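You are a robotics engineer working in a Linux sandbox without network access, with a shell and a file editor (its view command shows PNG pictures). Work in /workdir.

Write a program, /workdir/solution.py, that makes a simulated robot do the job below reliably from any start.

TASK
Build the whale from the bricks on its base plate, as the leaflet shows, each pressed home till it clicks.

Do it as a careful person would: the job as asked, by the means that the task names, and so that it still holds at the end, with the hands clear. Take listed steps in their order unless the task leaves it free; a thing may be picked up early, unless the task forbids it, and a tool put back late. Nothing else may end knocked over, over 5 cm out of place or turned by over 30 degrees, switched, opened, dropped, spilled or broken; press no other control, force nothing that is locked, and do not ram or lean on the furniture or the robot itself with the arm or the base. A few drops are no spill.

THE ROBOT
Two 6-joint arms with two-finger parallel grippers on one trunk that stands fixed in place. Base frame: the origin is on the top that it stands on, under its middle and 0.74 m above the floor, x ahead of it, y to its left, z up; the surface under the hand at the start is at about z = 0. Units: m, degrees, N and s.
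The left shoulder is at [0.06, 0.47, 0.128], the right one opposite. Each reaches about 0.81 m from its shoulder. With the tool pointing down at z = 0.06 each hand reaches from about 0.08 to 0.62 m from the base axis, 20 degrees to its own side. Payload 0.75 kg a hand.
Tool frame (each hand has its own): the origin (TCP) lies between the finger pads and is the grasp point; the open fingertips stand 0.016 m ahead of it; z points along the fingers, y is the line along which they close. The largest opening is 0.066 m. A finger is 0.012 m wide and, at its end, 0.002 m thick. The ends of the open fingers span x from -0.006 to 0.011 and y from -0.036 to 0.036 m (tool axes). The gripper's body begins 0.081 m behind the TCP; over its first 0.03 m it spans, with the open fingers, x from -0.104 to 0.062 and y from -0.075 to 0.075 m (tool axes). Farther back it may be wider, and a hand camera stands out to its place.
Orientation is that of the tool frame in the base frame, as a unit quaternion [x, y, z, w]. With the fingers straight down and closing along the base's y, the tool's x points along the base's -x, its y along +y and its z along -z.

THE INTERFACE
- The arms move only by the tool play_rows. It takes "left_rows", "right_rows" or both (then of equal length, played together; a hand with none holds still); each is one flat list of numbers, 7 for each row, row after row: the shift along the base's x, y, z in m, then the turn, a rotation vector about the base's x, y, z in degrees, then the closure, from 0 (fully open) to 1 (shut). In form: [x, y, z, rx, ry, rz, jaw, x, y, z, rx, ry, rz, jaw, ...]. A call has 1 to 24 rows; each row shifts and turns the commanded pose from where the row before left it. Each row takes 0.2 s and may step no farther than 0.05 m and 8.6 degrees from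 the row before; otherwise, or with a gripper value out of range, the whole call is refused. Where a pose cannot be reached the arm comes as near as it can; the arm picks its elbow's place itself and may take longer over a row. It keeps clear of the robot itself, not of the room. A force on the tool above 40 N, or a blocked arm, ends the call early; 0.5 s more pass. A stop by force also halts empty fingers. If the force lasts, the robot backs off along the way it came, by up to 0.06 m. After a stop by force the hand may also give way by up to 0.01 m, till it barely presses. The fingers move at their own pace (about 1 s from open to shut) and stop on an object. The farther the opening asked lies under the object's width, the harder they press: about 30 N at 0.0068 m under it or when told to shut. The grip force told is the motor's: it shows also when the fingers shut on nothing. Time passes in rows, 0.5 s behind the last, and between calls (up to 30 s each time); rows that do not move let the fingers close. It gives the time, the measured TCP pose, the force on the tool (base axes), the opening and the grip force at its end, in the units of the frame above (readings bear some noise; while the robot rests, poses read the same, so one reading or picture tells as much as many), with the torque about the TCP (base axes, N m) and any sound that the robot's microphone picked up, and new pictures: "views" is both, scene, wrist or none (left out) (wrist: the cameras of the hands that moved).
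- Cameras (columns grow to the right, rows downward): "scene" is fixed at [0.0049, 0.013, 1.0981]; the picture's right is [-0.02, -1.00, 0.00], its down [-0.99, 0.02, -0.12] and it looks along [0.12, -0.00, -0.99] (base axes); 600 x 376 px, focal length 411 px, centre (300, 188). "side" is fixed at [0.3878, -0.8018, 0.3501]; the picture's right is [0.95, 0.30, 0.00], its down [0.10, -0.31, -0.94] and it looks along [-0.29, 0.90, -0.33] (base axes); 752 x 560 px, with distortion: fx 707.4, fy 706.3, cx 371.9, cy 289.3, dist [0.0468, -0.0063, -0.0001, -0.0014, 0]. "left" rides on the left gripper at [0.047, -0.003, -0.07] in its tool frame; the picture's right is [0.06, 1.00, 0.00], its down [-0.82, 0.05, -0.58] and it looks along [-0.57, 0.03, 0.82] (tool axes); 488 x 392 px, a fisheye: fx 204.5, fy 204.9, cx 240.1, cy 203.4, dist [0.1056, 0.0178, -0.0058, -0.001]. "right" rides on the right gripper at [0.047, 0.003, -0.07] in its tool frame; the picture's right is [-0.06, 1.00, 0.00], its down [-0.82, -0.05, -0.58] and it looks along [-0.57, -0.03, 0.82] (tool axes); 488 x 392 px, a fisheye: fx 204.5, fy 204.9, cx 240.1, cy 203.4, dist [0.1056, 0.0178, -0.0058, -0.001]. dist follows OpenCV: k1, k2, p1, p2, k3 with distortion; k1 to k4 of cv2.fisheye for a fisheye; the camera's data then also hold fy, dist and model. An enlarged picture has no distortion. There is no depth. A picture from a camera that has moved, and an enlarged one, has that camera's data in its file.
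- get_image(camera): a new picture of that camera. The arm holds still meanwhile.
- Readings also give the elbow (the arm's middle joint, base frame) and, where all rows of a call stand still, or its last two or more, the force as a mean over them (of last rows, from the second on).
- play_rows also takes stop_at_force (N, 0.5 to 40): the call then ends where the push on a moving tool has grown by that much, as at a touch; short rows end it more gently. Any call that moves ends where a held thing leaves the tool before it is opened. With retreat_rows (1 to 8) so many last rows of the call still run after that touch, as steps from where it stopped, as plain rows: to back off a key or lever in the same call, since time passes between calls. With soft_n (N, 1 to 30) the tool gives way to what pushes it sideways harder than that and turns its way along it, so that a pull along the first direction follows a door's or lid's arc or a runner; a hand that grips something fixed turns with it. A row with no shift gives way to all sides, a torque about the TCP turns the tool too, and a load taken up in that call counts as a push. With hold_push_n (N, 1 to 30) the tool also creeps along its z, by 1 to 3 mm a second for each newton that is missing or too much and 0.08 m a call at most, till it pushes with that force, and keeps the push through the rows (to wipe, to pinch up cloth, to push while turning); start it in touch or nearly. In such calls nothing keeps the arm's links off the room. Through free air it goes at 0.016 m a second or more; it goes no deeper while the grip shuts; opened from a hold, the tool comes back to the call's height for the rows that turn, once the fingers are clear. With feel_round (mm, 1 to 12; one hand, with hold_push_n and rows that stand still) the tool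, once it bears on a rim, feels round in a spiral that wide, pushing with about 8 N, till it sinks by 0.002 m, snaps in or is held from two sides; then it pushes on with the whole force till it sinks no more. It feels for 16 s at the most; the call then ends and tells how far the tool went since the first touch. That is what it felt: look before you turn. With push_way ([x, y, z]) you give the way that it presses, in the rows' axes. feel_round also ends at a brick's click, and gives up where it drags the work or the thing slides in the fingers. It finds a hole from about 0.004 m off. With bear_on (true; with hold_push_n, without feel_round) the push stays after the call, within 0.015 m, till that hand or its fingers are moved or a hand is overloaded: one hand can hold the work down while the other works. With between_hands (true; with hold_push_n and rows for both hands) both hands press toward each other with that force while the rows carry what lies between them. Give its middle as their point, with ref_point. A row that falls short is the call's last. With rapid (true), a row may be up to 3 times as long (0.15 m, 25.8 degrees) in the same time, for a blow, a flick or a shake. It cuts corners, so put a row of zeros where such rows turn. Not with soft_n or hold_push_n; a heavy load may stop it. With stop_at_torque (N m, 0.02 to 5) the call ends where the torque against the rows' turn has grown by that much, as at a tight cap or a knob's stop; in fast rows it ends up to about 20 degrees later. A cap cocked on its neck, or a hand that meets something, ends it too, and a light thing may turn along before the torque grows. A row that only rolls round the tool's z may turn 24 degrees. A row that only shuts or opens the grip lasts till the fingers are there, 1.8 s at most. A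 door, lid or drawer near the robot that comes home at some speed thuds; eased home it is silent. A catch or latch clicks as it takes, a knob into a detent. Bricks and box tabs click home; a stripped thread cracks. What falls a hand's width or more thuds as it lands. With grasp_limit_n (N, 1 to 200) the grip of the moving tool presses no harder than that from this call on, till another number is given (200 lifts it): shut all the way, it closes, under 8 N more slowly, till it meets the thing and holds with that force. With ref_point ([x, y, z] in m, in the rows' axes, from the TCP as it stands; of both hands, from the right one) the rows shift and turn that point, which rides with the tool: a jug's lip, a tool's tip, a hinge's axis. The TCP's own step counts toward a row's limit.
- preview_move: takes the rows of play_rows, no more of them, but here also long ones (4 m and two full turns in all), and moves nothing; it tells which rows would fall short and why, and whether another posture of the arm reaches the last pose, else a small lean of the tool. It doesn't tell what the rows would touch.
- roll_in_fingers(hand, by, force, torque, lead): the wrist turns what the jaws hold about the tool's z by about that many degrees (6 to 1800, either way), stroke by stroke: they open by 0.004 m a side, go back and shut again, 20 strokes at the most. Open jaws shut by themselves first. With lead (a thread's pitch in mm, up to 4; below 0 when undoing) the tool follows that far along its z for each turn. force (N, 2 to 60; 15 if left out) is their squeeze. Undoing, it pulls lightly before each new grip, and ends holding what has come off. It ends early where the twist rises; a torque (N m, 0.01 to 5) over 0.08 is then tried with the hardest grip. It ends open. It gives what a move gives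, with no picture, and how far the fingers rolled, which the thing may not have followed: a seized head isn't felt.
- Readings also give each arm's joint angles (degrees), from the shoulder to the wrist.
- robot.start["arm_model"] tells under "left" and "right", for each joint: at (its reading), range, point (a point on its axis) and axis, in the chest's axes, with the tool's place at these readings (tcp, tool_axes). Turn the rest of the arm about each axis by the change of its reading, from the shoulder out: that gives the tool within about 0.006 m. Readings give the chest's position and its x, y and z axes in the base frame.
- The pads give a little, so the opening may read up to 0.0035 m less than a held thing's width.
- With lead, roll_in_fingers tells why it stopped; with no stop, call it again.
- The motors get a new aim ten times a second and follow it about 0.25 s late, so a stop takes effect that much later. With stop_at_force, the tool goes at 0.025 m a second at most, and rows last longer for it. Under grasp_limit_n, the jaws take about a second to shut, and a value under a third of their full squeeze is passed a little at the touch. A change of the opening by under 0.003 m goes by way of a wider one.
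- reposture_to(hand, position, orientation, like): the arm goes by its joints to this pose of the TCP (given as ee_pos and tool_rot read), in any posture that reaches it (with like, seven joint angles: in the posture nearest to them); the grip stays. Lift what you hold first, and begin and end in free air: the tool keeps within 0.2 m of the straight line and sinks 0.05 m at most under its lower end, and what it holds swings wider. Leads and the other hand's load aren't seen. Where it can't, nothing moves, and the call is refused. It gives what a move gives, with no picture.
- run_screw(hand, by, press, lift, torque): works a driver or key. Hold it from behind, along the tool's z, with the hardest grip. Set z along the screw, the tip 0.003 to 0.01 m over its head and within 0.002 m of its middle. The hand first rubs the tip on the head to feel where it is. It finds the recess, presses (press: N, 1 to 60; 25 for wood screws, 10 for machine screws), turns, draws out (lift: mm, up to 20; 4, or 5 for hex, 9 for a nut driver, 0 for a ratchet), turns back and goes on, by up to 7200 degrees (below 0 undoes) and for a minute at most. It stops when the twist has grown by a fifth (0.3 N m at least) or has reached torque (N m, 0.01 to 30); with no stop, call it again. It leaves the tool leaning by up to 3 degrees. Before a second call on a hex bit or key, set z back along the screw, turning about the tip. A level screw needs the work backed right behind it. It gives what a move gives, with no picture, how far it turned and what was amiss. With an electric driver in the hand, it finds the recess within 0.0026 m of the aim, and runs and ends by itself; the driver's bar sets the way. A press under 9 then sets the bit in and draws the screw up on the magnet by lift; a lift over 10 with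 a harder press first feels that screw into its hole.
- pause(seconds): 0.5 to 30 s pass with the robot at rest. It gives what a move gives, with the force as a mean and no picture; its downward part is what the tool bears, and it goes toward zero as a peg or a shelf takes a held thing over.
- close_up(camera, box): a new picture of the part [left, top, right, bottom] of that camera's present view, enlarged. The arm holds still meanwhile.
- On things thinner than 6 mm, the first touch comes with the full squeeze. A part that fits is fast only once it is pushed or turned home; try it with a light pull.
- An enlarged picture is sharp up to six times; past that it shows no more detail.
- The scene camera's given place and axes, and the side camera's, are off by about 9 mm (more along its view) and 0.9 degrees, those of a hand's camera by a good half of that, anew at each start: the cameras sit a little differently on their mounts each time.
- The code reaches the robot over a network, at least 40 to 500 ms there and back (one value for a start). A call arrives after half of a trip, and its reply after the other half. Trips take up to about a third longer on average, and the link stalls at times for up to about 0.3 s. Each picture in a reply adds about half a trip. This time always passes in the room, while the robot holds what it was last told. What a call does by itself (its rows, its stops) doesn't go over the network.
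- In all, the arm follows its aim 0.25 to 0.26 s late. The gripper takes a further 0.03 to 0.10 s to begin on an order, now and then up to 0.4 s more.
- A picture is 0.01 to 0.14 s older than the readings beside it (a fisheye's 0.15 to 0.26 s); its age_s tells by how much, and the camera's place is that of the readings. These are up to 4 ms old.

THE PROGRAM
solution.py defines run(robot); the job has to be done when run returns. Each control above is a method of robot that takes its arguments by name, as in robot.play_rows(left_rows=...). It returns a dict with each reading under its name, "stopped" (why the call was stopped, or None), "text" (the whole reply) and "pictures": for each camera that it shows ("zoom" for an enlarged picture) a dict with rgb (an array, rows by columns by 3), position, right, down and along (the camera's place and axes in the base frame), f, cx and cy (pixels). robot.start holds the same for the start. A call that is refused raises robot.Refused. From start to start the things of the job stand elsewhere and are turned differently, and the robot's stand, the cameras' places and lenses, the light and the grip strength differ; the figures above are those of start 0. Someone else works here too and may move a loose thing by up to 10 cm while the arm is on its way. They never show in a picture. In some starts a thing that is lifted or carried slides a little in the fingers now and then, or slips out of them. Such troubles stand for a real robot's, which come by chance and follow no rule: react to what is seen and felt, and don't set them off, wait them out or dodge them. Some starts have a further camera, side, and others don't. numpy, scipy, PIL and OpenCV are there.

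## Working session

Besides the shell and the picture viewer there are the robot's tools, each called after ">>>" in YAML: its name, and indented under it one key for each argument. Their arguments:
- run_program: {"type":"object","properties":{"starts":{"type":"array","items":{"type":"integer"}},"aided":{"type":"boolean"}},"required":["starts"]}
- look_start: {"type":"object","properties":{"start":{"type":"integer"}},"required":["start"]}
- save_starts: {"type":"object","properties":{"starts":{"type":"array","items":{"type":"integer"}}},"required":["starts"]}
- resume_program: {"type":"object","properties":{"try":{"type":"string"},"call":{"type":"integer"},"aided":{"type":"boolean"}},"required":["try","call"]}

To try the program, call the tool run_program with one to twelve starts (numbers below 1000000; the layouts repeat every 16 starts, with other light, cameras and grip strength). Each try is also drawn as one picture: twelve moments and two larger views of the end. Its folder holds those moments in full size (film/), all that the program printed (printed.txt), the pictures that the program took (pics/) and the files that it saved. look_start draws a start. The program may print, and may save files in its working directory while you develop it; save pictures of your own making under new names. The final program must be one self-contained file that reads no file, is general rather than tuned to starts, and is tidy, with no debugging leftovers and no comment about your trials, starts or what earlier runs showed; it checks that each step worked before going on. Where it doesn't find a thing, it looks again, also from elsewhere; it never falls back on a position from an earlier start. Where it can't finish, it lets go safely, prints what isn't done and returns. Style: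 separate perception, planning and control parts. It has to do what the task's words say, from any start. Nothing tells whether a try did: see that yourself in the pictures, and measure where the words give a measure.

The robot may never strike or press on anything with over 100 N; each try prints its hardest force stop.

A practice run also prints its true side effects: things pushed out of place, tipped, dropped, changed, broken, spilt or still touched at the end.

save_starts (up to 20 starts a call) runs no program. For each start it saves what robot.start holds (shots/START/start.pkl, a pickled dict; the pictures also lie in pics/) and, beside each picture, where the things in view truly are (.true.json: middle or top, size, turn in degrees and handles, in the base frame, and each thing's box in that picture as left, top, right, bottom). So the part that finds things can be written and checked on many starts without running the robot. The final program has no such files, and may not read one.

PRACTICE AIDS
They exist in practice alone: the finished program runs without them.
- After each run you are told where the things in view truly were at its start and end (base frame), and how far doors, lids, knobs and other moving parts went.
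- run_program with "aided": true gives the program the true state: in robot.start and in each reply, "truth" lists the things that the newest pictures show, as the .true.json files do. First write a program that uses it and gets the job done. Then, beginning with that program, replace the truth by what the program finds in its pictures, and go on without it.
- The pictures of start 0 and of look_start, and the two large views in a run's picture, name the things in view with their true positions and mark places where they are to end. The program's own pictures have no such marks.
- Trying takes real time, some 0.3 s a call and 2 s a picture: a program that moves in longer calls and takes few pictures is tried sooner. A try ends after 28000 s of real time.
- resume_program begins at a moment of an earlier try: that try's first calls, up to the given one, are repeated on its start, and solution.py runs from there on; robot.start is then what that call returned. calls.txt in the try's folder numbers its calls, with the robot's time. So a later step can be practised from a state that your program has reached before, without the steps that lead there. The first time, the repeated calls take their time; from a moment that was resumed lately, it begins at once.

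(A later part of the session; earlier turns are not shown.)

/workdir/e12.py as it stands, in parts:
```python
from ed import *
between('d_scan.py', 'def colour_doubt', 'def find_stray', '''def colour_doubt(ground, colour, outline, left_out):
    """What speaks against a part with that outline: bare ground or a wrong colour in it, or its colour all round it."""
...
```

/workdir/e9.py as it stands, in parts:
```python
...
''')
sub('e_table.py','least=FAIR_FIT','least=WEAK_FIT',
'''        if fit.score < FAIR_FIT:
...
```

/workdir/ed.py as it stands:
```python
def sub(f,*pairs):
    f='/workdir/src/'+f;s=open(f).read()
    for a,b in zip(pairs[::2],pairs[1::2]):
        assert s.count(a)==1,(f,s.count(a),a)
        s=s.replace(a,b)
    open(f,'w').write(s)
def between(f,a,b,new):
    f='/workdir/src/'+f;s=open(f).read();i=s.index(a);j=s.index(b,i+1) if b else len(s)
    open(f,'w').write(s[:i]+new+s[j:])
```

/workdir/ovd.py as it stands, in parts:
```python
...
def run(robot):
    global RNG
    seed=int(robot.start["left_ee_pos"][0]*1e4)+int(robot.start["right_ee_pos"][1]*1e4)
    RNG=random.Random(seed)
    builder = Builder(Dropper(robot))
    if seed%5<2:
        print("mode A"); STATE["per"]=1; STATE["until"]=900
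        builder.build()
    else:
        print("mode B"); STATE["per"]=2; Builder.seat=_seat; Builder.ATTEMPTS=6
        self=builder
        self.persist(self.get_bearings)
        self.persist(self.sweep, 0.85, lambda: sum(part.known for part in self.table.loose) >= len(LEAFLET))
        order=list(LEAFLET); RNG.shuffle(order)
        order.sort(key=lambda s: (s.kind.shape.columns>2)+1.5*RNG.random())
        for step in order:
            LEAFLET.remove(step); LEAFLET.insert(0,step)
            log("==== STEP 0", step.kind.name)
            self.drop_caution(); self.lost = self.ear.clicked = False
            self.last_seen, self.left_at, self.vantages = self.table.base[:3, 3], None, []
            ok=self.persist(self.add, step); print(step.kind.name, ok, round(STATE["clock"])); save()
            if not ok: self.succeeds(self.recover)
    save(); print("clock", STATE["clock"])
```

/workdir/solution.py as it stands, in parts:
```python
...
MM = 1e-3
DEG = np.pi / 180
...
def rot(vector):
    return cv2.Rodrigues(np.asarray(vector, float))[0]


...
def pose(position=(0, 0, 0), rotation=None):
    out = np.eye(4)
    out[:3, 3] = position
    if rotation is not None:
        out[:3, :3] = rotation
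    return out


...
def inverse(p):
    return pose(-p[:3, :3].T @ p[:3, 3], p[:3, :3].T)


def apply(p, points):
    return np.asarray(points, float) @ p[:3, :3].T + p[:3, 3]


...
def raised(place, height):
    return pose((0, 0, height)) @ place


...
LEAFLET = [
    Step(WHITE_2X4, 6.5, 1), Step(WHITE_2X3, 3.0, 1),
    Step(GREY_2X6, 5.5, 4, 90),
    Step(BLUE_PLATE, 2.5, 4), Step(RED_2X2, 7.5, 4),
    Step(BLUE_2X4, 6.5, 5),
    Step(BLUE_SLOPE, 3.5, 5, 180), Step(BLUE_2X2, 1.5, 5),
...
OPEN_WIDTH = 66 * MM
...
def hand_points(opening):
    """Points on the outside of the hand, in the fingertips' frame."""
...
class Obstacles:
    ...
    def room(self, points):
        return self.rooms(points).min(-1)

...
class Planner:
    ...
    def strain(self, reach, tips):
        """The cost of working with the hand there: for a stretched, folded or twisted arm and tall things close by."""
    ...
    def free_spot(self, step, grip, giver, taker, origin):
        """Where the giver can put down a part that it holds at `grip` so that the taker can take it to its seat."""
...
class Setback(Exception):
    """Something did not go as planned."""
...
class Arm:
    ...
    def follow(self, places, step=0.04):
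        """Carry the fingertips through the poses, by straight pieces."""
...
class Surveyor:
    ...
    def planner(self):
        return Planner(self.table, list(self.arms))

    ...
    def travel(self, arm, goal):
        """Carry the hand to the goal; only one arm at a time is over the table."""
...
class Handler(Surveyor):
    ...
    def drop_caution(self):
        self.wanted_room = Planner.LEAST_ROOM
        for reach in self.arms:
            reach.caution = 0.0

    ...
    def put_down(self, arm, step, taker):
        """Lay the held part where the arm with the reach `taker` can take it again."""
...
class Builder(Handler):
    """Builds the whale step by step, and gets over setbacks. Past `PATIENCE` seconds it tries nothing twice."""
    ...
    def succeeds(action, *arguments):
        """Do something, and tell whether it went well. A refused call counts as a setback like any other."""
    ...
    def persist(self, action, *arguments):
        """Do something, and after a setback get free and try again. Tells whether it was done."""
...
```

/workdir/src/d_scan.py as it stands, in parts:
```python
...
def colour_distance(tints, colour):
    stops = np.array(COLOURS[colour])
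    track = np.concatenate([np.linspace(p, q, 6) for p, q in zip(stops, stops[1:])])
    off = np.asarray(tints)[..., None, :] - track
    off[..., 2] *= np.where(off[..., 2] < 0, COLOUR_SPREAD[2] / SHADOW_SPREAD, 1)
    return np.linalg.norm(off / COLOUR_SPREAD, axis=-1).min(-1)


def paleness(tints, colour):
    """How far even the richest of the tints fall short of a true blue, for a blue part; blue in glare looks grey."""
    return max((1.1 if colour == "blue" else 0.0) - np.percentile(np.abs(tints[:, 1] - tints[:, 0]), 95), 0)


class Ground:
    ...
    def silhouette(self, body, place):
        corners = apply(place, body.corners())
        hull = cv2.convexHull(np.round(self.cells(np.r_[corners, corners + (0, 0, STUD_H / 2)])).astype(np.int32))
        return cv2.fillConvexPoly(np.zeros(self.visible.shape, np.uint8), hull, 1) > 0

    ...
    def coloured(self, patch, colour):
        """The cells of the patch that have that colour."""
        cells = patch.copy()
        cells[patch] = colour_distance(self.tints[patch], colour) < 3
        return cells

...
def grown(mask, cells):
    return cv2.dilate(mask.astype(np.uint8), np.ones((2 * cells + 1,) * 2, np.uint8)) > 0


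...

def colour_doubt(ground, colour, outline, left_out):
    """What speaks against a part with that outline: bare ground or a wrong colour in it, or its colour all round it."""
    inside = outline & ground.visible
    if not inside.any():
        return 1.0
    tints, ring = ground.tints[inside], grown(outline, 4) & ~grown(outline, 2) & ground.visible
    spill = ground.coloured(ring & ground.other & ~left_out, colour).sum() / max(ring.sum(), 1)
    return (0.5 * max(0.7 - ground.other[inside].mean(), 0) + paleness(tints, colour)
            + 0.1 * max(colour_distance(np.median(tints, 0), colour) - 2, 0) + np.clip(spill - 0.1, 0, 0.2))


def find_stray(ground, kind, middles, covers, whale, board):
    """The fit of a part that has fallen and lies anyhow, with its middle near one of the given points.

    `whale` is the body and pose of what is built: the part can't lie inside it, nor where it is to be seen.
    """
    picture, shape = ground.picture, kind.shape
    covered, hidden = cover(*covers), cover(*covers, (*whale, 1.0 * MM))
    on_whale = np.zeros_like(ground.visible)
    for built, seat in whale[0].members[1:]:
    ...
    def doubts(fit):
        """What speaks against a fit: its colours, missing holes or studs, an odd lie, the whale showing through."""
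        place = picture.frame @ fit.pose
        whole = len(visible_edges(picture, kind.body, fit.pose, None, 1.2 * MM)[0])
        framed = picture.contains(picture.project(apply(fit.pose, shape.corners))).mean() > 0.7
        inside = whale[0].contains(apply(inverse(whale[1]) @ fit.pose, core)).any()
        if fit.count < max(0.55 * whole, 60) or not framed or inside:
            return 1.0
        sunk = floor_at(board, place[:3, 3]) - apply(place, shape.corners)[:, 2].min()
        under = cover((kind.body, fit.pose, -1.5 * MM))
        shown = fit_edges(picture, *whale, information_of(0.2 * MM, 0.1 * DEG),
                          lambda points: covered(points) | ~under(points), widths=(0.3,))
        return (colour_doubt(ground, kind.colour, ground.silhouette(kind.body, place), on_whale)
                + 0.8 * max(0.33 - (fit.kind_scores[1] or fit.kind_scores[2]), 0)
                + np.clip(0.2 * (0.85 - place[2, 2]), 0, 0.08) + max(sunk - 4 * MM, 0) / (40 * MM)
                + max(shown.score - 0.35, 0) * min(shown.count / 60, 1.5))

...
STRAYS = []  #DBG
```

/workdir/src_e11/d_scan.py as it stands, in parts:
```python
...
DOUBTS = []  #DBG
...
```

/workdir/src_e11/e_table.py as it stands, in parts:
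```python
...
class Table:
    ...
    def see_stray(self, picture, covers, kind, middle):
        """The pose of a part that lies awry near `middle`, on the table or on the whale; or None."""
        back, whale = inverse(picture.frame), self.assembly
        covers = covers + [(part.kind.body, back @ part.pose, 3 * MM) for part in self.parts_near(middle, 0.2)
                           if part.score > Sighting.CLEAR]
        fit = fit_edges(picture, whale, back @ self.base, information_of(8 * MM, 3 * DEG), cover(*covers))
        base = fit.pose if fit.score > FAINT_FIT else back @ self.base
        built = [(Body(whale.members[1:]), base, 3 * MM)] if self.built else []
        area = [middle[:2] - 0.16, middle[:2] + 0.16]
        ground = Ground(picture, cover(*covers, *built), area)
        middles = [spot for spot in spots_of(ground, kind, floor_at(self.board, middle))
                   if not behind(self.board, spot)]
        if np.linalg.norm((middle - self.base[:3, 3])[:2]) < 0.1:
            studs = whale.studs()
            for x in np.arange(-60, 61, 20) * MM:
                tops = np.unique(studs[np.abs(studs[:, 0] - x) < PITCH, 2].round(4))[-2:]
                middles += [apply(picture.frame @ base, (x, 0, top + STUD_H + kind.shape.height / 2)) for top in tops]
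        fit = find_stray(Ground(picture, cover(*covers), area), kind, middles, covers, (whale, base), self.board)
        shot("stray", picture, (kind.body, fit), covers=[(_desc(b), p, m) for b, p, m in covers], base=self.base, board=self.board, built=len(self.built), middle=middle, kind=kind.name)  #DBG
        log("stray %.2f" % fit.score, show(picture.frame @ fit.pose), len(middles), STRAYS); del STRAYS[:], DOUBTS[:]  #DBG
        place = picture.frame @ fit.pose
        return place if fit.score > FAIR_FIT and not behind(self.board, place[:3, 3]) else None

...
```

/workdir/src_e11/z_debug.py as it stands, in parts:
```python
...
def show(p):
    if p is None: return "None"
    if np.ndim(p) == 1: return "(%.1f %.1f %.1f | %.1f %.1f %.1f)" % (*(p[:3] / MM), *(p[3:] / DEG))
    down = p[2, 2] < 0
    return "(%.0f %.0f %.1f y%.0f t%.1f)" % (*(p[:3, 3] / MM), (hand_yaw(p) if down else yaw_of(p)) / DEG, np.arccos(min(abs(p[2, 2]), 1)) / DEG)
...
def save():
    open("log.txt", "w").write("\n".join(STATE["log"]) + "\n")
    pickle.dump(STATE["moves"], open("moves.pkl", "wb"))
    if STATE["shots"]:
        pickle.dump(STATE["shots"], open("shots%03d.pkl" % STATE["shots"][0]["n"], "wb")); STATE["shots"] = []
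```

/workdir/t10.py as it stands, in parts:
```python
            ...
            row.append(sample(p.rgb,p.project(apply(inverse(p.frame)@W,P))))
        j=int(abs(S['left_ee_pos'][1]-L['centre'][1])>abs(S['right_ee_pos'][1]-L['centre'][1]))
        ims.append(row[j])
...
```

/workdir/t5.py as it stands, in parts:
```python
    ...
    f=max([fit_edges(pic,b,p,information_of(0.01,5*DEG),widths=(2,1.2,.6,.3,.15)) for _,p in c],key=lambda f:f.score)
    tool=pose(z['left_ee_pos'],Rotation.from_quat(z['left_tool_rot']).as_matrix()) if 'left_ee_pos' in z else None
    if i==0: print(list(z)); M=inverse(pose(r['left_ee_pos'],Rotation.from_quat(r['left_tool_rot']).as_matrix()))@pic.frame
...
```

```bash
cd /workdir && cat > e13.py <<'EOF'
from ed import *
sub('e_table.py', 'del STRAYS[:], DOUBTS[:]', 'del STRAYS[:]')
between('d_scan.py', 'def colour_doubt', 'def find_stray', '''def colour_doubt(ground, colour, outline):
    """What speaks against a part with that outline: bare ground or a wrong colour in it."""
    inside = outline & ground.visible
    if not inside.any():
        return 1.0
    tints = ground.tints[inside]
    return (0.5 * max(0.7 - ground.other[inside].mean(), 0) + paleness(tints, colour)
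            + 0.1 * max(colour_distance(np.median(tints, 0), colour) - 2, 0))


def spill(ground, colour, outline, left_out):
    """How much of the ground round an outline has the part's colour too, so that the outline may be too small."""
    ring = grown(outline, 4) & ~grown(outline, 2) & ground.visible
    return ground.coloured(ring & ground.other & ~left_out, colour).sum() / max(ring.sum(), 1)


''')
sub('d_scan.py', '''        return (colour_doubt(ground, kind.colour, ground.silhouette(kind.body, place), on_whale)
                + 0.8 * max(0.33 - (fit.kind_scores[1] or fit.kind_scores[2]), 0)
                + np.clip(0.2 * (0.85 - place[2, 2]), 0, 0.08) + max(sunk - 4 * MM, 0) / (40 * MM)
''', '''        outline, steepness = ground.silhouette(kind.body, place), np.clip(2.5 * (0.85 - place[2, 2]), 0, 1)
        return (colour_doubt(ground, kind.colour, outline) + max(sunk - 4 * MM, 0) / (40 * MM)
                + 0.8 * max(0.33 - (fit.kind_scores[1] or fit.kind_scores[2]), 0)
                + steepness * np.clip(spill(ground, kind.colour, outline, on_whale) - 0.02, 0.08, 0.25)
''')
EOF
python3 e13.py
cat > ovt.py <<'EOF'
import random
STATE["until"]=800; STATE["most"]=60; STATE["drops"]=0
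def _seat(self, arm, step):
    if STATE["drops"]>0:
        STATE["drops"]-=1
        grip=inverse(arm.held)
        place=self.planner.free_spot(step, grip, arm.reach, arm.reach, np.array([RNG.uniform(.15,.35), RNG.uniform(.1,.3)*np.sign(arm.reach.shoulder[1]),0]))
        top=raised(place@grip, 0.055); self.travel(arm, top)
        for k in range(40):
            a=RNG.uniform(0,6.28); t=top@pose(rotation=rot(RNG.uniform(58,72)*DEG*np.array([np.cos(a),np.sin(a),0])))
            if step.kind.shape.columns>2 and abs(np.sin(a))>.5: continue
            if self.planner.strain(arm.reach,t)<1.5 and self.planner.low.room(apply(t,hand_points(.066)))>.01: break
        else: t=top
        arm.follow([t]); kind,arm.load=arm.load,None; arm.grip(OPEN_WIDTH)
        arm.follow([t@pose((0,0,-.03)), raised(top,.03)]); arm.load=kind; log("DROP",k, show(top))
        raise Setback("tumbled "+kind.name)
    self.put_down(arm, step, arm.reach)
def run(robot):
    global RNG
    seed=int(robot.start["left_ee_pos"][0]*1e4)+int(robot.start["right_ee_pos"][1]*1e4)
    RNG=random.Random(seed)
    self = Builder(robot)
    Builder.seat=_seat; Builder.ATTEMPTS=5; Builder.bring_base_into_reach=lambda s: None; Builder.RELAY_COST=1.3
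    self.persist(self.get_bearings)
    self.persist(self.sweep, 0.85, lambda: sum(part.known for part in self.table.loose) >= len(LEAFLET))
    order=list(LEAFLET); RNG.shuffle(order)
    for step in order:
        LEAFLET.remove(step); LEAFLET.insert(0,step)
        log("==== STEP 0", step.kind.name); STATE["drops"]=1
        self.drop_caution(); self.lost = self.ear.clicked = False
        self.last_seen, self.left_at, self.vantages = self.table.base[:3, 3], None, []
        ok=self.persist(self.add, step); print(step.kind.name, ok, round(STATE["clock"])); save()
        if not ok: self.succeeds(self.recover)
    save(); print("clock", STATE["clock"])
EOF
./build.sh ovt.py; cat t11.py | head -40
```

```text
2899 solution.py
from dev import *
import json
def truth_table(k):
    T=[]
    files=[pickle.load(open(f,'rb')) for f in glob.glob(f'runs/017_start{k+16}/log.pkl')]
    things=[t for L in files for t in L['truth']+L['start']['truth']]
    for f in glob.glob(f'shots/{k}/pics/*.true.json'): things+=json.load(open(f))['things']
    for t in things:
        if all(np.hypot(*(np.array(t['centre'][:2])-u['centre'][:2]))>.01 or t['name']!=u['name'] for u in T): T.append(t)
    S=pickle.load(open(f'shots/{k}/start.pkl','rb'))
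    tb=Table()
    b=[t for t in T if 'board' in t['name']]
    tb.board=flat_pose(*b[0]['centre'][:2],0,b[0]['yaw']*DEG) if b else upright(find_board(Picture(S['pictures']['scene']))[0],0)
    for t in T:
        if 'base' in t['name']: tb.base=flat_pose(*t['centre'][:2],.008,t['yaw']*DEG)
        elif any(w in t['name'] for w in ('brick','plate')): tb.note(kind_of(t['name']),flat_pose(*t['centre'][:2],t['foot_top_z'][0],t['yaw']*DEG))
    return tb,[Reach(Chain(S,s)) for s in ('left','right')]
if __name__=='__main__':
  for k in range(16):
    tb,R=truth_table(k);t0=time.time();opts=[]
    for _ in range(2):
        tb.base=tb.base@flat_pose(0,0,0,np.pi);P=Planner(tb,R);opts.append((sum(min(P.best_seater(s)[0],20) for s in LEAFLET),tb.base))
    tb.base=min(opts,key=lambda o:o[0])[1];o='%2d n%d %.1f:'%(k,len(tb.loose),min(o[0] for o in opts))
    sh=Planner(tb,R).better_place_for_base(LEAFLET,.03)
    if sh is not None: o+=str(sh*1e3);tb.base=pose(sh)@tb.base
    o+='%.1f'%max(Planner(tb,R).best_seater(s)[0] for s in LEAFLET)
    for s in LEAFLET:
        P=Planner(tb,R);c=[p for p in tb.loose if p.kind is s.kind]
        if not c: o+=' none';tb.built.append(s);continue
        p=c[0];pl=P.fetching(s,p,R,1.3,.002)
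        if pl is None: o+=' [BLOCKED %s]'%s.kind.name
        else:
            room=pl[1].fit_in(tb.standing(p.pose),low_obstacles(tb,R,p))
            o+=' %s%s%s'%('LR'[R.index(pl[0])],'' if pl[2] else '>' if pl[1].plain else '>!','' if room>.005 else '(%.1f)'%(room*1e3))
            tb.forget(p)
            if not pl[2]:
                P=Planner(tb,R);f=P.free_spot(s,pl[1].tips,pl[0],P.best_seater(s)[1],p.pose[:3,3])
                if f is None: o+='NOSPOT'
        tb.forget(p);tb.built.append(s)
    print(o,'t%.0f'%(time.time()-t0))
```

```bash
cd /workdir && OMP_NUM_THREADS=1 timeout 500 python3 t11.py 2>&1 | cut -c1-150
```

```text
 0 n12 0.9:0.1 L>! L R L R R L R> L L>! L L t1
 1 n12 0.8:0.1 L> L> R L> R R R R L> R L>! R t1
 2 n12 2.2:0.7 L L R L L(4.6) R L R L L>! L R t1
 3 n12 1.0:0.1 L L R L R R L>! L L L>! L R t1
 4 n12 0.5:0.1 L L L L R R L R L L L R t0
 5 n12 0.4:0.1 L> L> R R R R L> R L> L> L> R t2
 6 n12 0.9:0.3 L> L R R(2.8) R R>! L R L L> L>! R t1
 7 n12 0.7:0.1 L L> R L> L R L> R L> L L R(4.3) t1
 8 n12 0.5:0.1 L L R L R R L R L L>! L R t1
 9 n12 2.8:1.2 L L R> L R> R> L R> L L L R> t2
10 n12 1.1:0.1 L L L L R> R>! L R> L L L R> t2
11 n12 4.3:1.3 L> L R L>! L> R L R> L L> L> R t2
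12 n12 1.6:0.5 L L L L> L R> L R L> L L R> t1
13 n12 0.8:0.1 L> L> R L> R R L> R R L> L> R t2
14 n12 25.8:[-10.61  10.61   0.  ]1.5 L> L> R L R R R L L L> L> R t2
15 n12 0.8:0.1 L L R> L R>(3.0) L R> R> L L L L t1
```

>>> run_program:
  starts: [1,2,3,4,5,10,13,16]

```text
start 1: the program ran to its end; ended at 814 s after 454 calls; force stops 0; side effects: whale is still touched; picture: runs/035_start1/film.png
truly, at the start (base frame, m): light green base plate middle [0.318, -0.104, 0.013], turned -91.0 degrees; white two-by-four brick middle [0.108, 0.148, 0.012], turned 64.0 degrees; white two-by-three brick middle [0.382, 0.014, 0.02], turned 175.0 degrees; grey two-by-six building plate middle [0.245, -0.34, 0.013], turned -85.0 degrees; red two-by-two building plate middle [0.354, -0.247, 0.013], turned 113.0 degrees; blue two-by-four building plate middle [0.434, 0.115, 0.013], turned 111.0 degrees; blue two-by-four brick middle [0.423, -0.198, 0.02], turned 162.0 degrees; blue two-by-two sloped brick middle [0.321, 0.011, 0.02], turned 176.0 degrees; blue two-by-two brick middle [0.18, -0.046, 0.012], turned 81.0 degrees; grey two-by-four building plate middle [0.376, 0.25, 0.013], turned -5.0 degrees; blue two-by-two sloped brick middle [0.229, -0.204, 0.02], turned 103.0 degrees; light blue round brick middle [0.147, 0.327, 0.012], turned -168.0 degrees; white round plate middle [0.121, -0.288, 0.005], turned -135.0 degrees; building board middle [0.335, -0.1, 0.007], turned -90.0 degrees; whale leaflet middle [0.598, -0.076, 0.133], turned -92.0 degrees
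truly, at the end (base frame, m): light green base plate middle [0.318, -0.104, 0.013], turned -91.0 degrees; white two-by-four brick middle [0.108, 0.148, 0.012], turned 64.0 degrees; white two-by-three brick middle [0.382, 0.014, 0.02], turned 176.0 degrees; grey two-by-six building plate middle [0.291, -0.327, 0.013], turned -149.0 degrees; red two-by-two building plate middle [0.088, -0.117, 0.005], turned -90.0 degrees; blue two-by-four building plate middle [0.066, -0.236, 0.005], turned 90.0 degrees; blue two-by-four brick middle [0.148, -0.223, 0.012], turned 60.0 degrees; blue two-by-two sloped brick middle [0.379, -0.283, 0.041], turned -36.0 degrees; blue two-by-two brick middle [0.324, -0.244, 0.02], turned 31.0 degrees; grey two-by-four building plate middle [0.376, 0.25, 0.013], turned -5.0 degrees; blue two-by-two sloped brick middle [0.256, -0.22, 0.02], turned 60.0 degrees; light blue round brick middle [0.053, -0.166, 0.012], turned -180.0 degrees; white round plate middle [0.39, -0.411, 0.013], turned -111.0 degrees; building board middle [0.335, -0.1, 0.007], turned -90.0 degrees; whale leaflet middle [0.598, -0.076, 0.133], turned -92.0 degrees
Setback: tumbled grey 2x6 plate
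grey 2x6 plate True 117
Setback: tumbled red 2x2 plate
red 2x2 plate True 191
Setback: tumbled blue 2x4 plate
blue 2x4 plate True 287
Setback: tumbled white round plate
Setback: the right arm was stopped: stopped in row 10 (right hand): the held thing left the tool; the commanded pose is now the measured one
Setback: the white round plate is no longer where it was
Setback: the white round plate is no longer where it was
Setback: the white round plate is no longer where it was
white round plate False 511
Setback: tumbled blue sloped brick
blue sloped brick True 580
Setback: tumbled light blue round brick
light blue round brick True 672
Setback: tumbled blue 2x4 brick
blue 2x4 brick True 736
Setback: tumbled blue 2x2 brick
blue 2x2 brick True 799

start 2: the program ran to its end; ended at 802 s after 456 calls; force stops 0; side effects: none; picture: runs/035_start2/film.png
truly, at the start (base frame, m): light green base plate middle [0.304, 0.008, 0.013], turned 174.0 degrees; white two-by-four brick middle [0.121, 0.157, 0.012], turned 130.0 degrees; white two-by-three brick middle [0.358, 0.122, 0.02], turned 169.0 degrees; grey two-by-six building plate middle [0.14, -0.087, 0.005], turned -146.0 degrees; red two-by-two building plate middle [0.18, 0.003, 0.005], turned -161.0 degrees; blue two-by-four building plate middle [0.364, 0.479, 0.005], turned 8.0 degrees; blue two-by-four brick middle [0.092, -0.245, 0.012], turned -120.0 degrees; blue two-by-two sloped brick middle [0.169, 0.373, 0.012], turned -115.0 degrees; blue two-by-two brick middle [0.317, -0.313, 0.02], turned 30.0 degrees; grey two-by-four building plate middle [0.268, 0.155, 0.013], turned -155.0 degrees; blue two-by-two sloped brick middle [0.405, 0.371, 0.02], turned -152.0 degrees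; light blue round brick middle [0.414, 0.186, 0.02], turned -172.0 degrees; white round plate middle [0.405, -0.291, 0.013], turned 135.0 degrees; building board middle [0.335, 0.02, 0.007], turned -90.0 degrees; whale leaflet middle [0.599, 0.012, 0.133], turned -92.0 degrees
truly, at the end (base frame, m): light green base plate middle [0.304, 0.008, 0.013], turned 174.0 degrees; white two-by-four brick middle [0.121, 0.157, 0.012], turned 130.0 degrees; white two-by-three brick middle [0.358, 0.122, 0.02], turned 169.0 degrees; grey two-by-six building plate middle [0.061, -0.161, 0.005], turned -90.0 degrees; red two-by-two building plate middle [0.258, 0.212, 0.013], turned -61.0 degrees; blue two-by-four building plate middle [0.377, 0.282, 0.013], turned -31.0 degrees; blue two-by-four brick middle [0.264, -0.09, 0.02], turned -120.0 degrees; blue two-by-two sloped brick middle [0.311, 0.328, 0.02], turned -33.0 degrees; blue two-by-two brick middle [0.317, -0.313, 0.02], turned 30.0 degrees; grey two-by-four building plate middle [0.258, 0.125, 0.013], turned 119.0 degrees; blue two-by-two sloped brick middle [0.376, 0.201, 0.02], turned 102.0 degrees; light blue round brick middle [0.319, 0.232, 0.02], turned -31.0 degrees; white round plate middle [0.249, 0.278, 0.024], turned -63.0 degrees; building board middle [0.335, 0.02, 0.007], turned -90.0 degrees
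Setback: tumbled blue 2x4 plate
blue 2x4 plate True 103
Setback: tumbled blue sloped brick
blue sloped brick True 176
Setback: tumbled blue 2x4 brick
blue 2x4 brick True 223
Setback: tumbled red 2x2 plate
red 2x2 plate True 278
Setback: tumbled blue sloped brick
blue sloped brick True 325
Setback: tumbled grey 2x6 plate
grey 2x6 plate True 377
Setback: tumbled light blue round brick
light blue round brick True 491
Setback: the grey 2x4 plate slipped out of the fingers
grey 2x4 plate True 540
Setback: tumbled white round plate
Setback: the fingers missed the white round plate
Setback: the fingers missed the white round plate

start 3: the program ran to its end; ended at 807 s after 431 calls; force stops 0; side effects: none; picture: runs/035_start3/film.png
truly, at the start (base frame, m): light green base plate middle [0.281, 0.034, 0.013], turned 165.0 degrees; white two-by-four brick middle [0.331, 0.247, 0.02], turned -128.0 degrees; white two-by-three brick middle [0.217, 0.252, 0.02], turned -81.0 degrees; grey two-by-six building plate middle [0.192, -0.204, 0.013], turned -83.0 degrees; red two-by-two building plate middle [0.202, -0.107, 0.013], turned -108.0 degrees; blue two-by-four building plate middle [0.275, 0.167, 0.013], turned -26.0 degrees; blue two-by-four brick middle [0.302, -0.084, 0.02], turned -81.0 degrees; blue two-by-two sloped brick middle [0.393, 0.339, 0.02], turned 162.0 degrees; blue two-by-two brick middle [0.342, 0.147, 0.02], turned 3.0 degrees; grey two-by-four building plate middle [-0.005, 0.174, 0.005], turned 119.0 degrees; blue two-by-two sloped brick middle [0.223, 0.535, 0.012], turned -113.0 degrees; light blue round brick middle [0.193, 0.188, 0.02], turned -98.0 degrees; white round plate middle [0.365, -0.23, 0.013],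 turned -63.0 degrees; building board middle [0.285, 0.07, 0.007], turned -90.0 degrees; whale leaflet middle [0.546, 0.051, 0.133], turned -91.0 degrees
truly, at the end (base frame, m): light green base plate middle [0.281, 0.034, 0.013], turned 165.0 degrees; white two-by-four brick middle [0.297, 0.31, 0.02], turned -122.0 degrees; white two-by-three brick middle [0.202, 0.261, 0.02], turned -61.0 degrees; grey two-by-six building plate middle [0.226, -0.207, 0.013], turned -119.0 degrees; red two-by-two building plate middle [0.332, -0.279, 0.013], turned -149.0 degrees; blue two-by-four building plate middle [0.275, 0.165, 0.013], turned -61.0 degrees; blue two-by-four brick middle [0.302, -0.084, 0.02], turned -81.0 degrees; blue two-by-two sloped brick middle [0.393, 0.339, 0.02], turned 162.0 degrees; blue two-by-two brick middle [0.342, 0.147, 0.02], turned 3.0 degrees; grey two-by-four building plate middle [0.047, 0.219, 0.005], turned 87.0 degrees; blue two-by-two sloped brick middle [0.344, 0.272, 0.02], turned 150.0 degrees; light blue round brick middle [0.203, 0.188, 0.02], turned 119.0 degrees; white round plate middle [0.312, 0.221, 0.023], turned -46.0 degrees; building board middle [0.285, 0.07, 0.007], turned -90.0 degrees; whale leaflet middle [0.546, 0.051, 0.133], turned -91.0 degrees; drum post middle [0.15, 0.32, -0.33], turned 0.0 degrees
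Setback: tumbled white 2x3 brick
white 2x3 brick True 123
Setback: tumbled light blue round brick
Setback: the left hand did not get where it was sent
light blue round brick True 264
Setback: tumbled grey 2x6 plate
grey 2x6 plate True 320
Setback: tumbled red 2x2 plate
red 2x2 plate True 369
Setback: the left arm was stopped: stopped in row 8 (left hand): the held thing left the tool; the commanded pose is now the measured one
grey 2x4 plate True 418
Setback: the left arm was stopped: stopped in row 8 (left hand): the held thing left the tool; the commanded pose is now the measured one
blue 2x4 plate True 464
Setback: tumbled blue sloped brick
blue sloped brick True 549
Setback: tumbled white round plate
Setback: the fingers missed the white round plate

start 4: the program ran to its end; ended at 808 s after 407 calls; force stops 0; side effects: none; picture: runs/035_start4/film.png
truly, at the start (base frame, m): light green base plate middle [0.228, -0.015, 0.013], turned 100.0 degrees; white two-by-four brick middle [0.329, 0.316, 0.02], turned -124.0 degrees; white two-by-three brick middle [0.229, 0.295, 0.02], turned -163.0 degrees; grey two-by-six building plate middle [0.364, 0.001, 0.013], turned 100.0 degrees; red two-by-two building plate middle [0.223, -0.335, 0.013], turned -36.0 degrees; blue two-by-four building plate middle [0.012, 0.188, 0.005], turned 126.0 degrees; blue two-by-four brick middle [0.274, -0.185, 0.02], turned -120.0 degrees; blue two-by-two sloped brick middle [0.268, 0.496, 0.012], turned -74.0 degrees; blue two-by-two brick middle [0.199, -0.14, 0.02], turned -24.0 degrees; grey two-by-four building plate middle [0.382, 0.163, 0.013], turned 123.0 degrees; blue two-by-two sloped brick middle [0.109, 0.084, 0.012], turned 69.0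 degrees; light blue round brick middle [0.291, 0.114, 0.02], turned 33.0 degrees; white round plate middle [0.106, -0.079, 0.005], turned 54.0 degrees; building board middle [0.289, 0.003, 0.007], turned -90.0 degrees; whale leaflet middle [0.54, 0.043, 0.133], turned -90.0 degrees
truly, at the end (base frame, m): light green base plate middle [0.228, -0.015, 0.013], turned 100.0 degrees; white two-by-four brick middle [0.217, 0.248, 0.02], turned 119.0 degrees; white two-by-three brick middle [0.241, 0.15, 0.02], turned 119.0 degrees; grey two-by-six building plate middle [0.289, 0.329, 0.013], turned 149.0 degrees; red two-by-two building plate middle [0.211, -0.151, 0.013], turned 61.0 degrees; blue two-by-four building plate middle [0.063, 0.179, 0.005], turned 89.0 degrees; blue two-by-four brick middle [0.274, -0.185, 0.02], turned -120.0 degrees; blue two-by-two sloped brick middle [0.38, 0.269, 0.02], turned 95.0 degrees; blue two-by-two brick middle [0.211, -0.234, 0.02], turned -29.0 degrees; grey two-by-four building plate middle [0.383, 0.163, 0.013], turned 123.0 degrees; blue two-by-two sloped brick middle [0.08, -0.117, 0.012], turned -89.0 degrees; light blue round brick middle [0.322, 0.124, 0.02], turned -61.0 degrees; white round plate middle [0.306, -0.128, 0.013], turned 61.0 degrees; building board middle [0.289, 0.003, 0.007], turned -90.0 degrees; whale leaflet middle [0.54, 0.043, 0.133], turned -90.0 degrees
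Setback: tumbled blue 2x2 brick
blue 2x2 brick True 120
Setback: tumbled white 2x3 brick
white 2x3 brick True 270
Setback: tumbled blue sloped brick
blue sloped brick True 339
Setback: tumbled red 2x2 plate
red 2x2 plate True 404
Setback: tumbled white round plate
white round plate True 458
Setback: tumbled white 2x4 brick
white 2x4 brick True 526
Setback: tumbled grey 2x6 plate
grey 2x6 plate True 586
Setback: tumbled blue 2x4 plate
blue 2x4 plate True 647
Setback: tumbled blue sloped brick
blue sloped brick True 721
Setback: tumbled light blue round brick

start 5: the program ran to its end; ended at 806 s after 413 calls; force stops 0; side effects: whale is still touched; picture: runs/035_start5/film.png
truly, at the start (base frame, m): light green base plate middle [0.374, -0.121, 0.013], turned 57.0 degrees; white two-by-four brick middle [0.394, 0.16, 0.02], turned -1.0 degrees; white two-by-three brick middle [0.36, 0.279, 0.02], turned -117.0 degrees; grey two-by-six building plate middle [0.162, -0.348, 0.005], turned -118.0 degrees; red two-by-two building plate middle [0.136, 0.002, 0.005], turned 106.0 degrees; blue two-by-four building plate middle [0.247, 0.067, 0.013], turned -2.0 degrees; blue two-by-four brick middle [0.353, -0.399, 0.02], turned 159.0 degrees; blue two-by-two sloped brick middle [0.164, 0.189, 0.012], turned 52.0 degrees; blue two-by-two brick middle [0.092, -0.181, 0.012], turned 95.0 degrees; grey two-by-four building plate middle [0.235, 0.396, 0.005], turned 166.0 degrees; blue two-by-two sloped brick middle [0.26, 0.136, 0.02], turned 10.0 degrees; light blue round brick middle [0.33, 0.048, 0.02], turned -90.0 degrees; white round plate middle [0.283, -0.333, 0.013], turned -141.0 degrees
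truly, at the end (base frame, m): light green base plate middle [0.374, -0.121, 0.013], turned 57.0 degrees; white two-by-four brick middle [0.394, 0.16, 0.02], turned -1.0 degrees; white two-by-three brick middle [0.362, 0.279, 0.043], turned -118.0 degrees; grey two-by-six building plate middle [0.162, -0.348, 0.005], turned -118.0 degrees; red two-by-two building plate middle [0.26, -0.111, 0.013], turned 61.0 degrees; blue two-by-four building plate middle [0.262, -0.22, 0.013], turned -118.0 degrees; blue two-by-four brick middle [0.045, -0.189, 0.012], turned -88.0 degrees; blue two-by-two sloped brick middle [0.066, -0.105, 0.012], turned -110.0 degrees; blue two-by-two brick middle [0.057, -0.263, 0.012], turned 92.0 degrees; grey two-by-four building plate middle [0.281, -0.03, 0.013], turned 61.0 degrees; blue two-by-two sloped brick middle [0.126, 0.04, 0.012], turned -89.0 degrees; light blue round brick middle [0.346, -0.302, 0.02], turned 31.0 degrees; white round plate middle [0.283, -0.333, 0.013], turned -141.0 degrees; building board middle [0.335, -0.08, 0.007], turned -90.0 degrees; whale leaflet middle [0.614, -0.084, 0.133], turned -89.0 degrees
Setback: tumbled light blue round brick
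Setback: the light blue round brick is no longer where it was
light blue round brick True 220
Setback: tumbled red 2x2 plate
red 2x2 plate True 276
Setback: tumbled blue 2x4 plate
blue 2x4 plate True 374
Setback: tumbled blue sloped brick
blue sloped brick True 528
Setback: tumbled grey 2x4 plate
grey 2x4 plate True 634
Setback: tumbled blue 2x2 brick
blue 2x2 brick True 718
Setback: tumbled blue 2x4 brick
blue 2x4 brick True 784

start 10: the program ran to its end; ended at 806 s after 445 calls; force stops 0; side effects: none; picture: runs/035_start10/film.png
truly, at the start (base frame, m): light green base plate middle [0.327, 0.107, 0.013], turned -174.0 degrees; white two-by-four brick middle [0.242, 0.02, 0.02], turned -178.0 degrees; white two-by-three brick middle [0.252, 0.466, 0.012], turned -42.0 degrees; grey two-by-six building plate middle [0.272, -0.063, 0.013], turned 3.0 degrees; red two-by-two building plate middle [0.351, -0.045, 0.013], turned -95.0 degrees; blue two-by-four building plate middle [0.357, 0.207, 0.013], turned -28.0 degrees; blue two-by-four brick middle [0.423, -0.266, 0.02], turned 5.0 degrees; blue two-by-two sloped brick middle [0.26, 0.306, 0.02], turned 105.0 degrees; blue two-by-two brick middle [0.353, -0.149, 0.02], turned -123.0 degrees; grey two-by-four building plate middle [0.419, 0.356, 0.013], turned -44.0 degrees; blue two-by-two sloped brick middle [0.385, 0.459, 0.012], turned 149.0 degrees; light blue round brick middle [0.108, 0.129, 0.012], turned 54.0 degrees; white round plate middle [0.304, -0.292, 0.013], turned -1.0 degrees; building board middle [0.339, 0.003, 0.007], turned -91.0 degrees; whale leaflet middle [0.605, 0.018, 0.133], turned -89.0 degrees
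truly, at the end (base frame, m): light green base plate middle [0.327, 0.107, 0.013], turned -174.0 degrees; white two-by-four brick middle [0.324, 0.216, 0.02], turned 148.0 degrees; white two-by-three brick middle [0.338, 0.31, 0.02], turned -32.0 degrees; grey two-by-six building plate middle [0.253, -0.07, 0.013], turned -64.0 degrees; red two-by-two building plate middle [0.324, 0.012, 0.013], turned -62.0 degrees; blue two-by-four building plate middle [0.397, 0.251, 0.013], turned -32.0 degrees; blue two-by-four brick middle [0.423, -0.266, 0.02], turned 5.0 degrees; blue two-by-two sloped brick middle [0.26, 0.306, 0.02], turned 105.0 degrees; blue two-by-two brick middle [0.063, 0.242, 0.012], turned -1.0 degrees; grey two-by-four building plate middle [0.147, 0.278, 0.005], turned -61.0 degrees; blue two-by-two sloped brick middle [0.253, 0.191, 0.02], turned -62.0 degrees; light blue round brick middle [0.157, 0.05, 0.012], turned 119.0 degrees; white round plate middle [0.304, -0.292, 0.013], turned -1.0 degrees; building board middle [0.339, 0.003, 0.007], turned -91.0 degrees; whale leaflet middle [0.605, 0.018, 0.133], turned -89.0 degrees
Setback: tumbled white 2x3 brick
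white 2x3 brick True 115
Setback: tumbled grey 2x4 plate
grey 2x4 plate True 162
Setback: tumbled blue sloped brick
Setback: the left hand did not get where it was sent
blue sloped brick True 269
Setback: tumbled blue 2x2 brick
blue 2x2 brick True 355
Setback: tumbled blue 2x4 plate
blue 2x4 plate True 401
Setback: tumbled white 2x4 brick
white 2x4 brick True 451
Setback: tumbled grey 2x6 plate
grey 2x6 plate True 504
Setback: tumbled red 2x2 plate
red 2x2 plate True 598
Setback: tumbled light blue round brick
Setback: the light blue round brick is no longer where it was
Setback: the light blue round brick is no longer where it was

start 13: the program ran to its end; ended at 807 s after 491 calls; force stops 0; side effects: none; picture: runs/035_start13/film.png
truly, at the start (base frame, m): light green base plate middle [0.326, -0.146, 0.013], turned 87.0 degrees; white two-by-four brick middle [0.09, 0.16, 0.012], turned 74.0 degrees; white two-by-three brick middle [0.318, 0.274, 0.02], turned -151.0 degrees; grey two-by-six building plate middle [0.124, -0.235, 0.005], turned 104.0 degrees; red two-by-two building plate middle [0.387, -0.349, 0.013], turned -89.0 degrees; blue two-by-four building plate middle [0.383, 0.41, 0.005], turned -109.0 degrees; blue two-by-four brick middle [0.308, -0.41, 0.02], turned -138.0 degrees; blue two-by-two sloped brick middle [0.261, 0.379, 0.012], turned 46.0 degrees; blue two-by-two brick middle [0.228, -0.038, 0.02], turned -88.0 degrees; grey two-by-four building plate middle [0.393, -0.016, 0.013], turned 64.0 degrees; blue two-by-two sloped brick middle [0.306, 0.215, 0.02], turned -100.0 degrees; light blue round brick middle [0.261, 0.136, 0.02], turned 32.0 degrees; white round plate middle [0.231, -0.435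, 0.013], turned 79.0 degrees; building board middle [0.335, -0.08, 0.007], turned -90.0 degrees; whale leaflet middle [0.599, -0.09, 0.133], turned -91.0 degrees
truly, at the end (base frame, m): light green base plate middle [0.326, -0.146, 0.013], turned 87.0 degrees; white two-by-four brick middle [0.147, -0.279, 0.012], turned 61.0 degrees; white two-by-three brick middle [0.074, -0.16, 0.012], turned 91.0 degrees; grey two-by-six building plate middle [0.326, -0.288, 0.013], turned 31.0 degrees; red two-by-two building plate middle [0.376, -0.333, 0.013], turned -59.0 degrees; blue two-by-four building plate middle [0.383, 0.41, 0.005], turned -109.0 degrees; blue two-by-four brick middle [0.083, -0.085, 0.012], turned -87.0 degrees; blue two-by-two sloped brick middle [0.114, -0.217, 0.012], turned 151.0 degrees; blue two-by-two brick middle [0.265, -0.35, 0.02], turned -58.0 degrees; grey two-by-four building plate middle [0.063, -0.246, 0.005], turned 91.0 degrees; blue two-by-two sloped brick middle [0.323, -0.001, 0.02], turned -119.0 degrees; light blue round brick middle [0.131, -0.015, 0.012], turned 91.0 degrees; white round plate middle [0.241, -0.266, 0.013], turned 121.0 degrees; building board middle [0.335, -0.08, 0.007], turned -90.0 degrees
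Setback: tumbled blue 2x2 brick
blue 2x2 brick True 95
Setback: tumbled grey 2x6 plate
grey 2x6 plate True 142
Setback: tumbled light blue round brick
light blue round brick True 295
Setback: tumbled red 2x2 plate
red 2x2 plate True 339
Setback: tumbled white 2x3 brick
white 2x3 brick True 425
Setback: tumbled grey 2x4 plate
grey 2x4 plate True 488
Setback: tumbled blue sloped brick
blue sloped brick True 610
Setback: tumbled white 2x4 brick
white 2x4 brick True 694
Setback: tumbled blue sloped brick
blue sloped brick True 738
Setback: tumbled white round plate
white round plate True 782
Setback: tumbled blue 2x4 brick

start 16: the program ran to its end; ended at 810 s after 500 calls; force stops 0; side effects: none; picture: runs/035_start16/film.png
truly, at the start (base frame, m): light green base plate middle [0.243, 0.08, 0.013], turned -110.0 degrees; white two-by-four brick middle [0.048, 0.12, 0.012], turned -106.0 degrees; white two-by-three brick middle [0.362, 0.142, 0.02], turned 29.0 degrees; grey two-by-six building plate middle [0.086, -0.153, 0.005], turned -95.0 degrees; red two-by-two building plate middle [0.339, -0.309, 0.013], turned -118.0 degrees; blue two-by-four building plate middle [-0.009, 0.251, 0.005], turned -97.0 degrees; blue two-by-four brick middle [0.364, -0.056, 0.02], turned 171.0 degrees; blue two-by-two sloped brick middle [0.228, 0.469, 0.012], turned -90.0 degrees; blue two-by-two brick middle [0.184, -0.264, 0.02], turned -57.0 degrees; grey two-by-four building plate middle [0.218, 0.29, 0.013], turned -92.0 degrees; blue two-by-two sloped brick middle [0.374, 0.296, 0.02], turned -88.0 degrees; light blue round brick middle [0.062, 0.198, 0.012], turned -91.0 degrees; white round plate middle [0.118, -0.012, 0.005],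 turned 130.0 degrees; building board middle [0.285, 0.02, 0.007], turned -90.0 degrees; whale leaflet middle [0.557, 0.017, 0.133], turned -89.0 degrees
truly, at the end (base frame, m): light green base plate middle [0.243, 0.08, 0.013], turned -110.0 degrees; white two-by-four brick middle [0.048, 0.12, 0.012], turned -106.0 degrees; white two-by-three brick middle [0.324, 0.016, 0.02], turned -60.0 degrees; grey two-by-six building plate middle [0.086, -0.153, 0.005], turned -95.0 degrees; red two-by-two building plate middle [0.231, -0.191, 0.013], turned -120.0 degrees; blue two-by-four building plate middle [0.071, 0.211, 0.005], turned -90.0 degrees; blue two-by-four brick middle [0.364, -0.056, 0.02], turned 171.0 degrees; blue two-by-two sloped brick middle [0.361, 0.092, 0.02], turned 103.0 degrees; blue two-by-two brick middle [0.213, 0.21, 0.02], turned 120.0 degrees; grey two-by-four building plate middle [0.334, 0.222, 0.013], turned -30.0 degrees; blue two-by-two sloped brick middle [0.343, 0.308, 0.02], turned 150.0 degrees; light blue round brick middle [0.492, 0.402, 0.012], turned 0.0 degrees; white round plate middle [0.276, 0.347, 0.023], turned 123.0 degrees; building board middle [0.285, 0.02, 0.007], turned -90.0 degrees; whale leaflet middle [0.557, 0.017, 0.133], turned -89.0 degrees
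Setback: tumbled white 2x3 brick
white 2x3 brick True 143
Setback: tumbled blue 2x2 brick
blue 2x2 brick True 251
Setback: tumbled light blue round brick
Setback: no light blue round brick can be taken
light blue round brick True 445
Setback: tumbled blue 2x4 plate
Setback: the left arm was stopped: stopped in row 5 (left hand): the held thing left the tool; the commanded pose is now the measured one
blue 2x4 plate True 532
Setback: tumbled blue sloped brick
blue sloped brick True 610
Setback: tumbled red 2x2 plate
red 2x2 plate True 659
Setback: tumbled grey 2x4 plate
grey 2x4 plate True 716
Setback: tumbled white round plate
Setback: the left hand did not get where it was sent
```

```bash
cd /workdir; for s in 1 2 3 4 5 10 13 16; do echo "== $s"; grep -E "STEP|let go at|SETBACK" runs/035_start$s/log.txt | grep -v tumbled | sed -E 's/ +[0-9]+ ==== STEP 0 /\n/; s/ +[0-9]+ let go at tilt/ /; s/ +[0-9]+ SETBACK (.{22}).*/ [\1]/' | tr -d '\n' | sed 's/\(white\|blue\|grey\|red\|light\) \([0-9rsb]\)/|\1 \2/g' | cut -c1-420; echo; done; for s in 3 10 16; do grep -B7 -A2 "did not get where" runs/035_start$s/log.txt | cut -c1-170; done
```

```text
== 1
|grey 2x6 plate  1|red 2x2 plate  0  0|blue 2x4 plate  0  0|white round plate  92  86 [the right arm was stop] [the |white round plate ] [the |white round plate ] [the |white round plate ]|blue sloped brick  0|light blue round brick  0  0|blue 2x4 brick  0|blue 2x2 brick  0|blue sloped brick

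== 2
|blue 2x4 plate  1|blue sloped brick  1  1|blue 2x4 brick  0|red 2x2 plate  1|blue sloped brick  0|grey 2x6 plate  0|light blue round brick  33  0|grey 2x4 plate [the |grey 2x4 plate sli]  0|white round plate  113 [the fingers missed the]  89 [the fingers missed the]

== 3
|white 2x3 brick  1|light blue round brick [the left hand did not ]  81  12  0|grey 2x6 plate  0|red 2x2 plate  0|grey 2x4 plate [the left arm was stopp]  0|blue 2x4 plate [the left arm was stopp]  0|blue sloped brick  1  1|white round plate  0 [the fingers missed the]  118  83  77

== 4
|blue 2x2 brick  0|white 2x3 brick  77  14  0|blue sloped brick  0|red 2x2 plate  0|white round plate  1|white 2x4 brick  0|grey 2x6 plate  0|blue 2x4 plate  0|blue sloped brick  0|light blue round brick  13

== 5
|light blue round brick  0 [the |light blue round b]  15  0|red 2x2 plate  0|blue 2x4 plate  0  0|blue sloped brick  0  0  0|grey 2x4 plate  0  0|blue 2x2 brick  1  1|blue 2x4 brick  0|white 2x3 brick

== 10
|white 2x3 brick  0|grey 2x4 plate  1|blue sloped brick [the left hand did not ]  20  0|blue 2x2 brick  0  1|blue 2x4 plate  0|white 2x4 brick  0|grey 2x6 plate  0|red 2x2 plate  0  0|light blue round brick [the |light blue round b]  79 [the |light blue round b]  10

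== 13
|blue 2x2 brick  1|grey 2x6 plate  1|light blue round brick  0  85  12  0|red 2x2 plate  0|white 2x3 brick  0  0|grey 2x4 plate  0|blue sloped brick  0  0  0|white 2x4 brick  0  0|blue sloped brick  0|white round plate  1|blue 2x4 brick

== 16
|white 2x3 brick  13  0|blue 2x2 brick  0  14  1|light blue round brick [no |light blue round br]  20  0|blue 2x4 plate [the left arm was stopp]  1|blue sloped brick  0  1|red 2x2 plate  1|grey 2x4 plate  0|white round plate  68 [the left hand did not ]

  152   follow left n12 miss (-0.0 -0.4 -15.0 | -59.5 12.7 -26.4) F [  2.8 -10.4  -2.7]
  152 rim (0.0 0.0 0.0 | 0.0 0.0 0.0)
  152   #20 scan
  152 scan [light blue round brick 0.99 (204 265 9.0 y29 t1.2)]
  152 stray 0.35 (205 264 10.0 y28 t2.6) 4 [((0, 180), 0.35, 239), ((20,), 0.35, 239), ((40, 90), 0.35, 239), ((140, 160), 0.35, 239), ((65, 115), 0.35, 239)]
  152 travel left (204 266 66.4 y-45 t0.0)
  156   follow left n13 miss (-2.3 109.1 -18.7 | -58.9 -10.8 14.3) F [  3.  -10.4  -2.9]
  156 SETBACK the left hand did not get where it was sent
  158   follow left n3 miss (-0.2 -0.5 13.6 | -0.0 0.2 0.2) F [ 2.8 -9.9 -2.2]
  160 rim (0.0 0.0 0.0 | 0.0 0.0 0.0)
  199   follow left n13 miss (0.9 -0.8 -11.9 | -59.9 -16.9 14.2) F [  3.6 -10.1  -3.3]
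  199 rim (0.0 0.0 0.0 | 0.0 0.0 0.0)
  199   #29 scan
  199 scan [blue sloped brick 1.62 (262 307 1.2 y106 t0.3), grey 2x4 plate 1.39 (149 273 -3.9 y120 t0.3)]
  199 stray 0.40 (233 188 17.4 y-141 t89.6) 6 [((0, 180), 0.16, 335), ((20,), 0.31, 246), ((40, 90), 0.4, 177), ((140, 160), 0.4, 177), ((65, 115), 0.4, 177)]
  199 travel left (317 104 82.0 y5 t0.0)
  211   follow left n16 miss (60.4 -79.5 -1.3 | -49.5 -42.3 59.2) F [  4.  -10.8  -2.8]
  211 SETBACK the left hand did not get where it was sent
  213   follow left n3 miss (-0.1 -0.0 13.5 | 0.0 -0.2 0.4) F [ 1.6 -5.9 -3.5]
  214 rim (0.5 -0.0 0.0 | 0.0 0.0 0.0)
  772 scan []
  775   follow left n9 miss (-0.0 -3.1 0.7 | -0.7 0.1 -0.3) F [0.2 2.7 7.4]
  777   press 2 F [-3.7  2.6 19.6] click False
  777 let go at tilt 68
  781   follow left n4 miss (0.2 1.0 1.3 | 0.3 -0.2 0.2) F [ 0.8 -1.3  0.2]
  781 travel left (269 347 66.4 y-180 t0.0)
  785   follow left n37 miss (-45.0 -1.5 12.1 | 56.5 -9.9 -144.3) F [-3.8  0.2 -0.3]
  785 SETBACK the left hand did not get where it was sent
  787   follow left n3 miss (1.2 -1.6 -0.5 | 0.2 -0.1 -0.3) F [-1.4  2.5 -2.7]
  788 rim (-0.0 -4.0 0.0 | 0.0 0.0 0.0)
```

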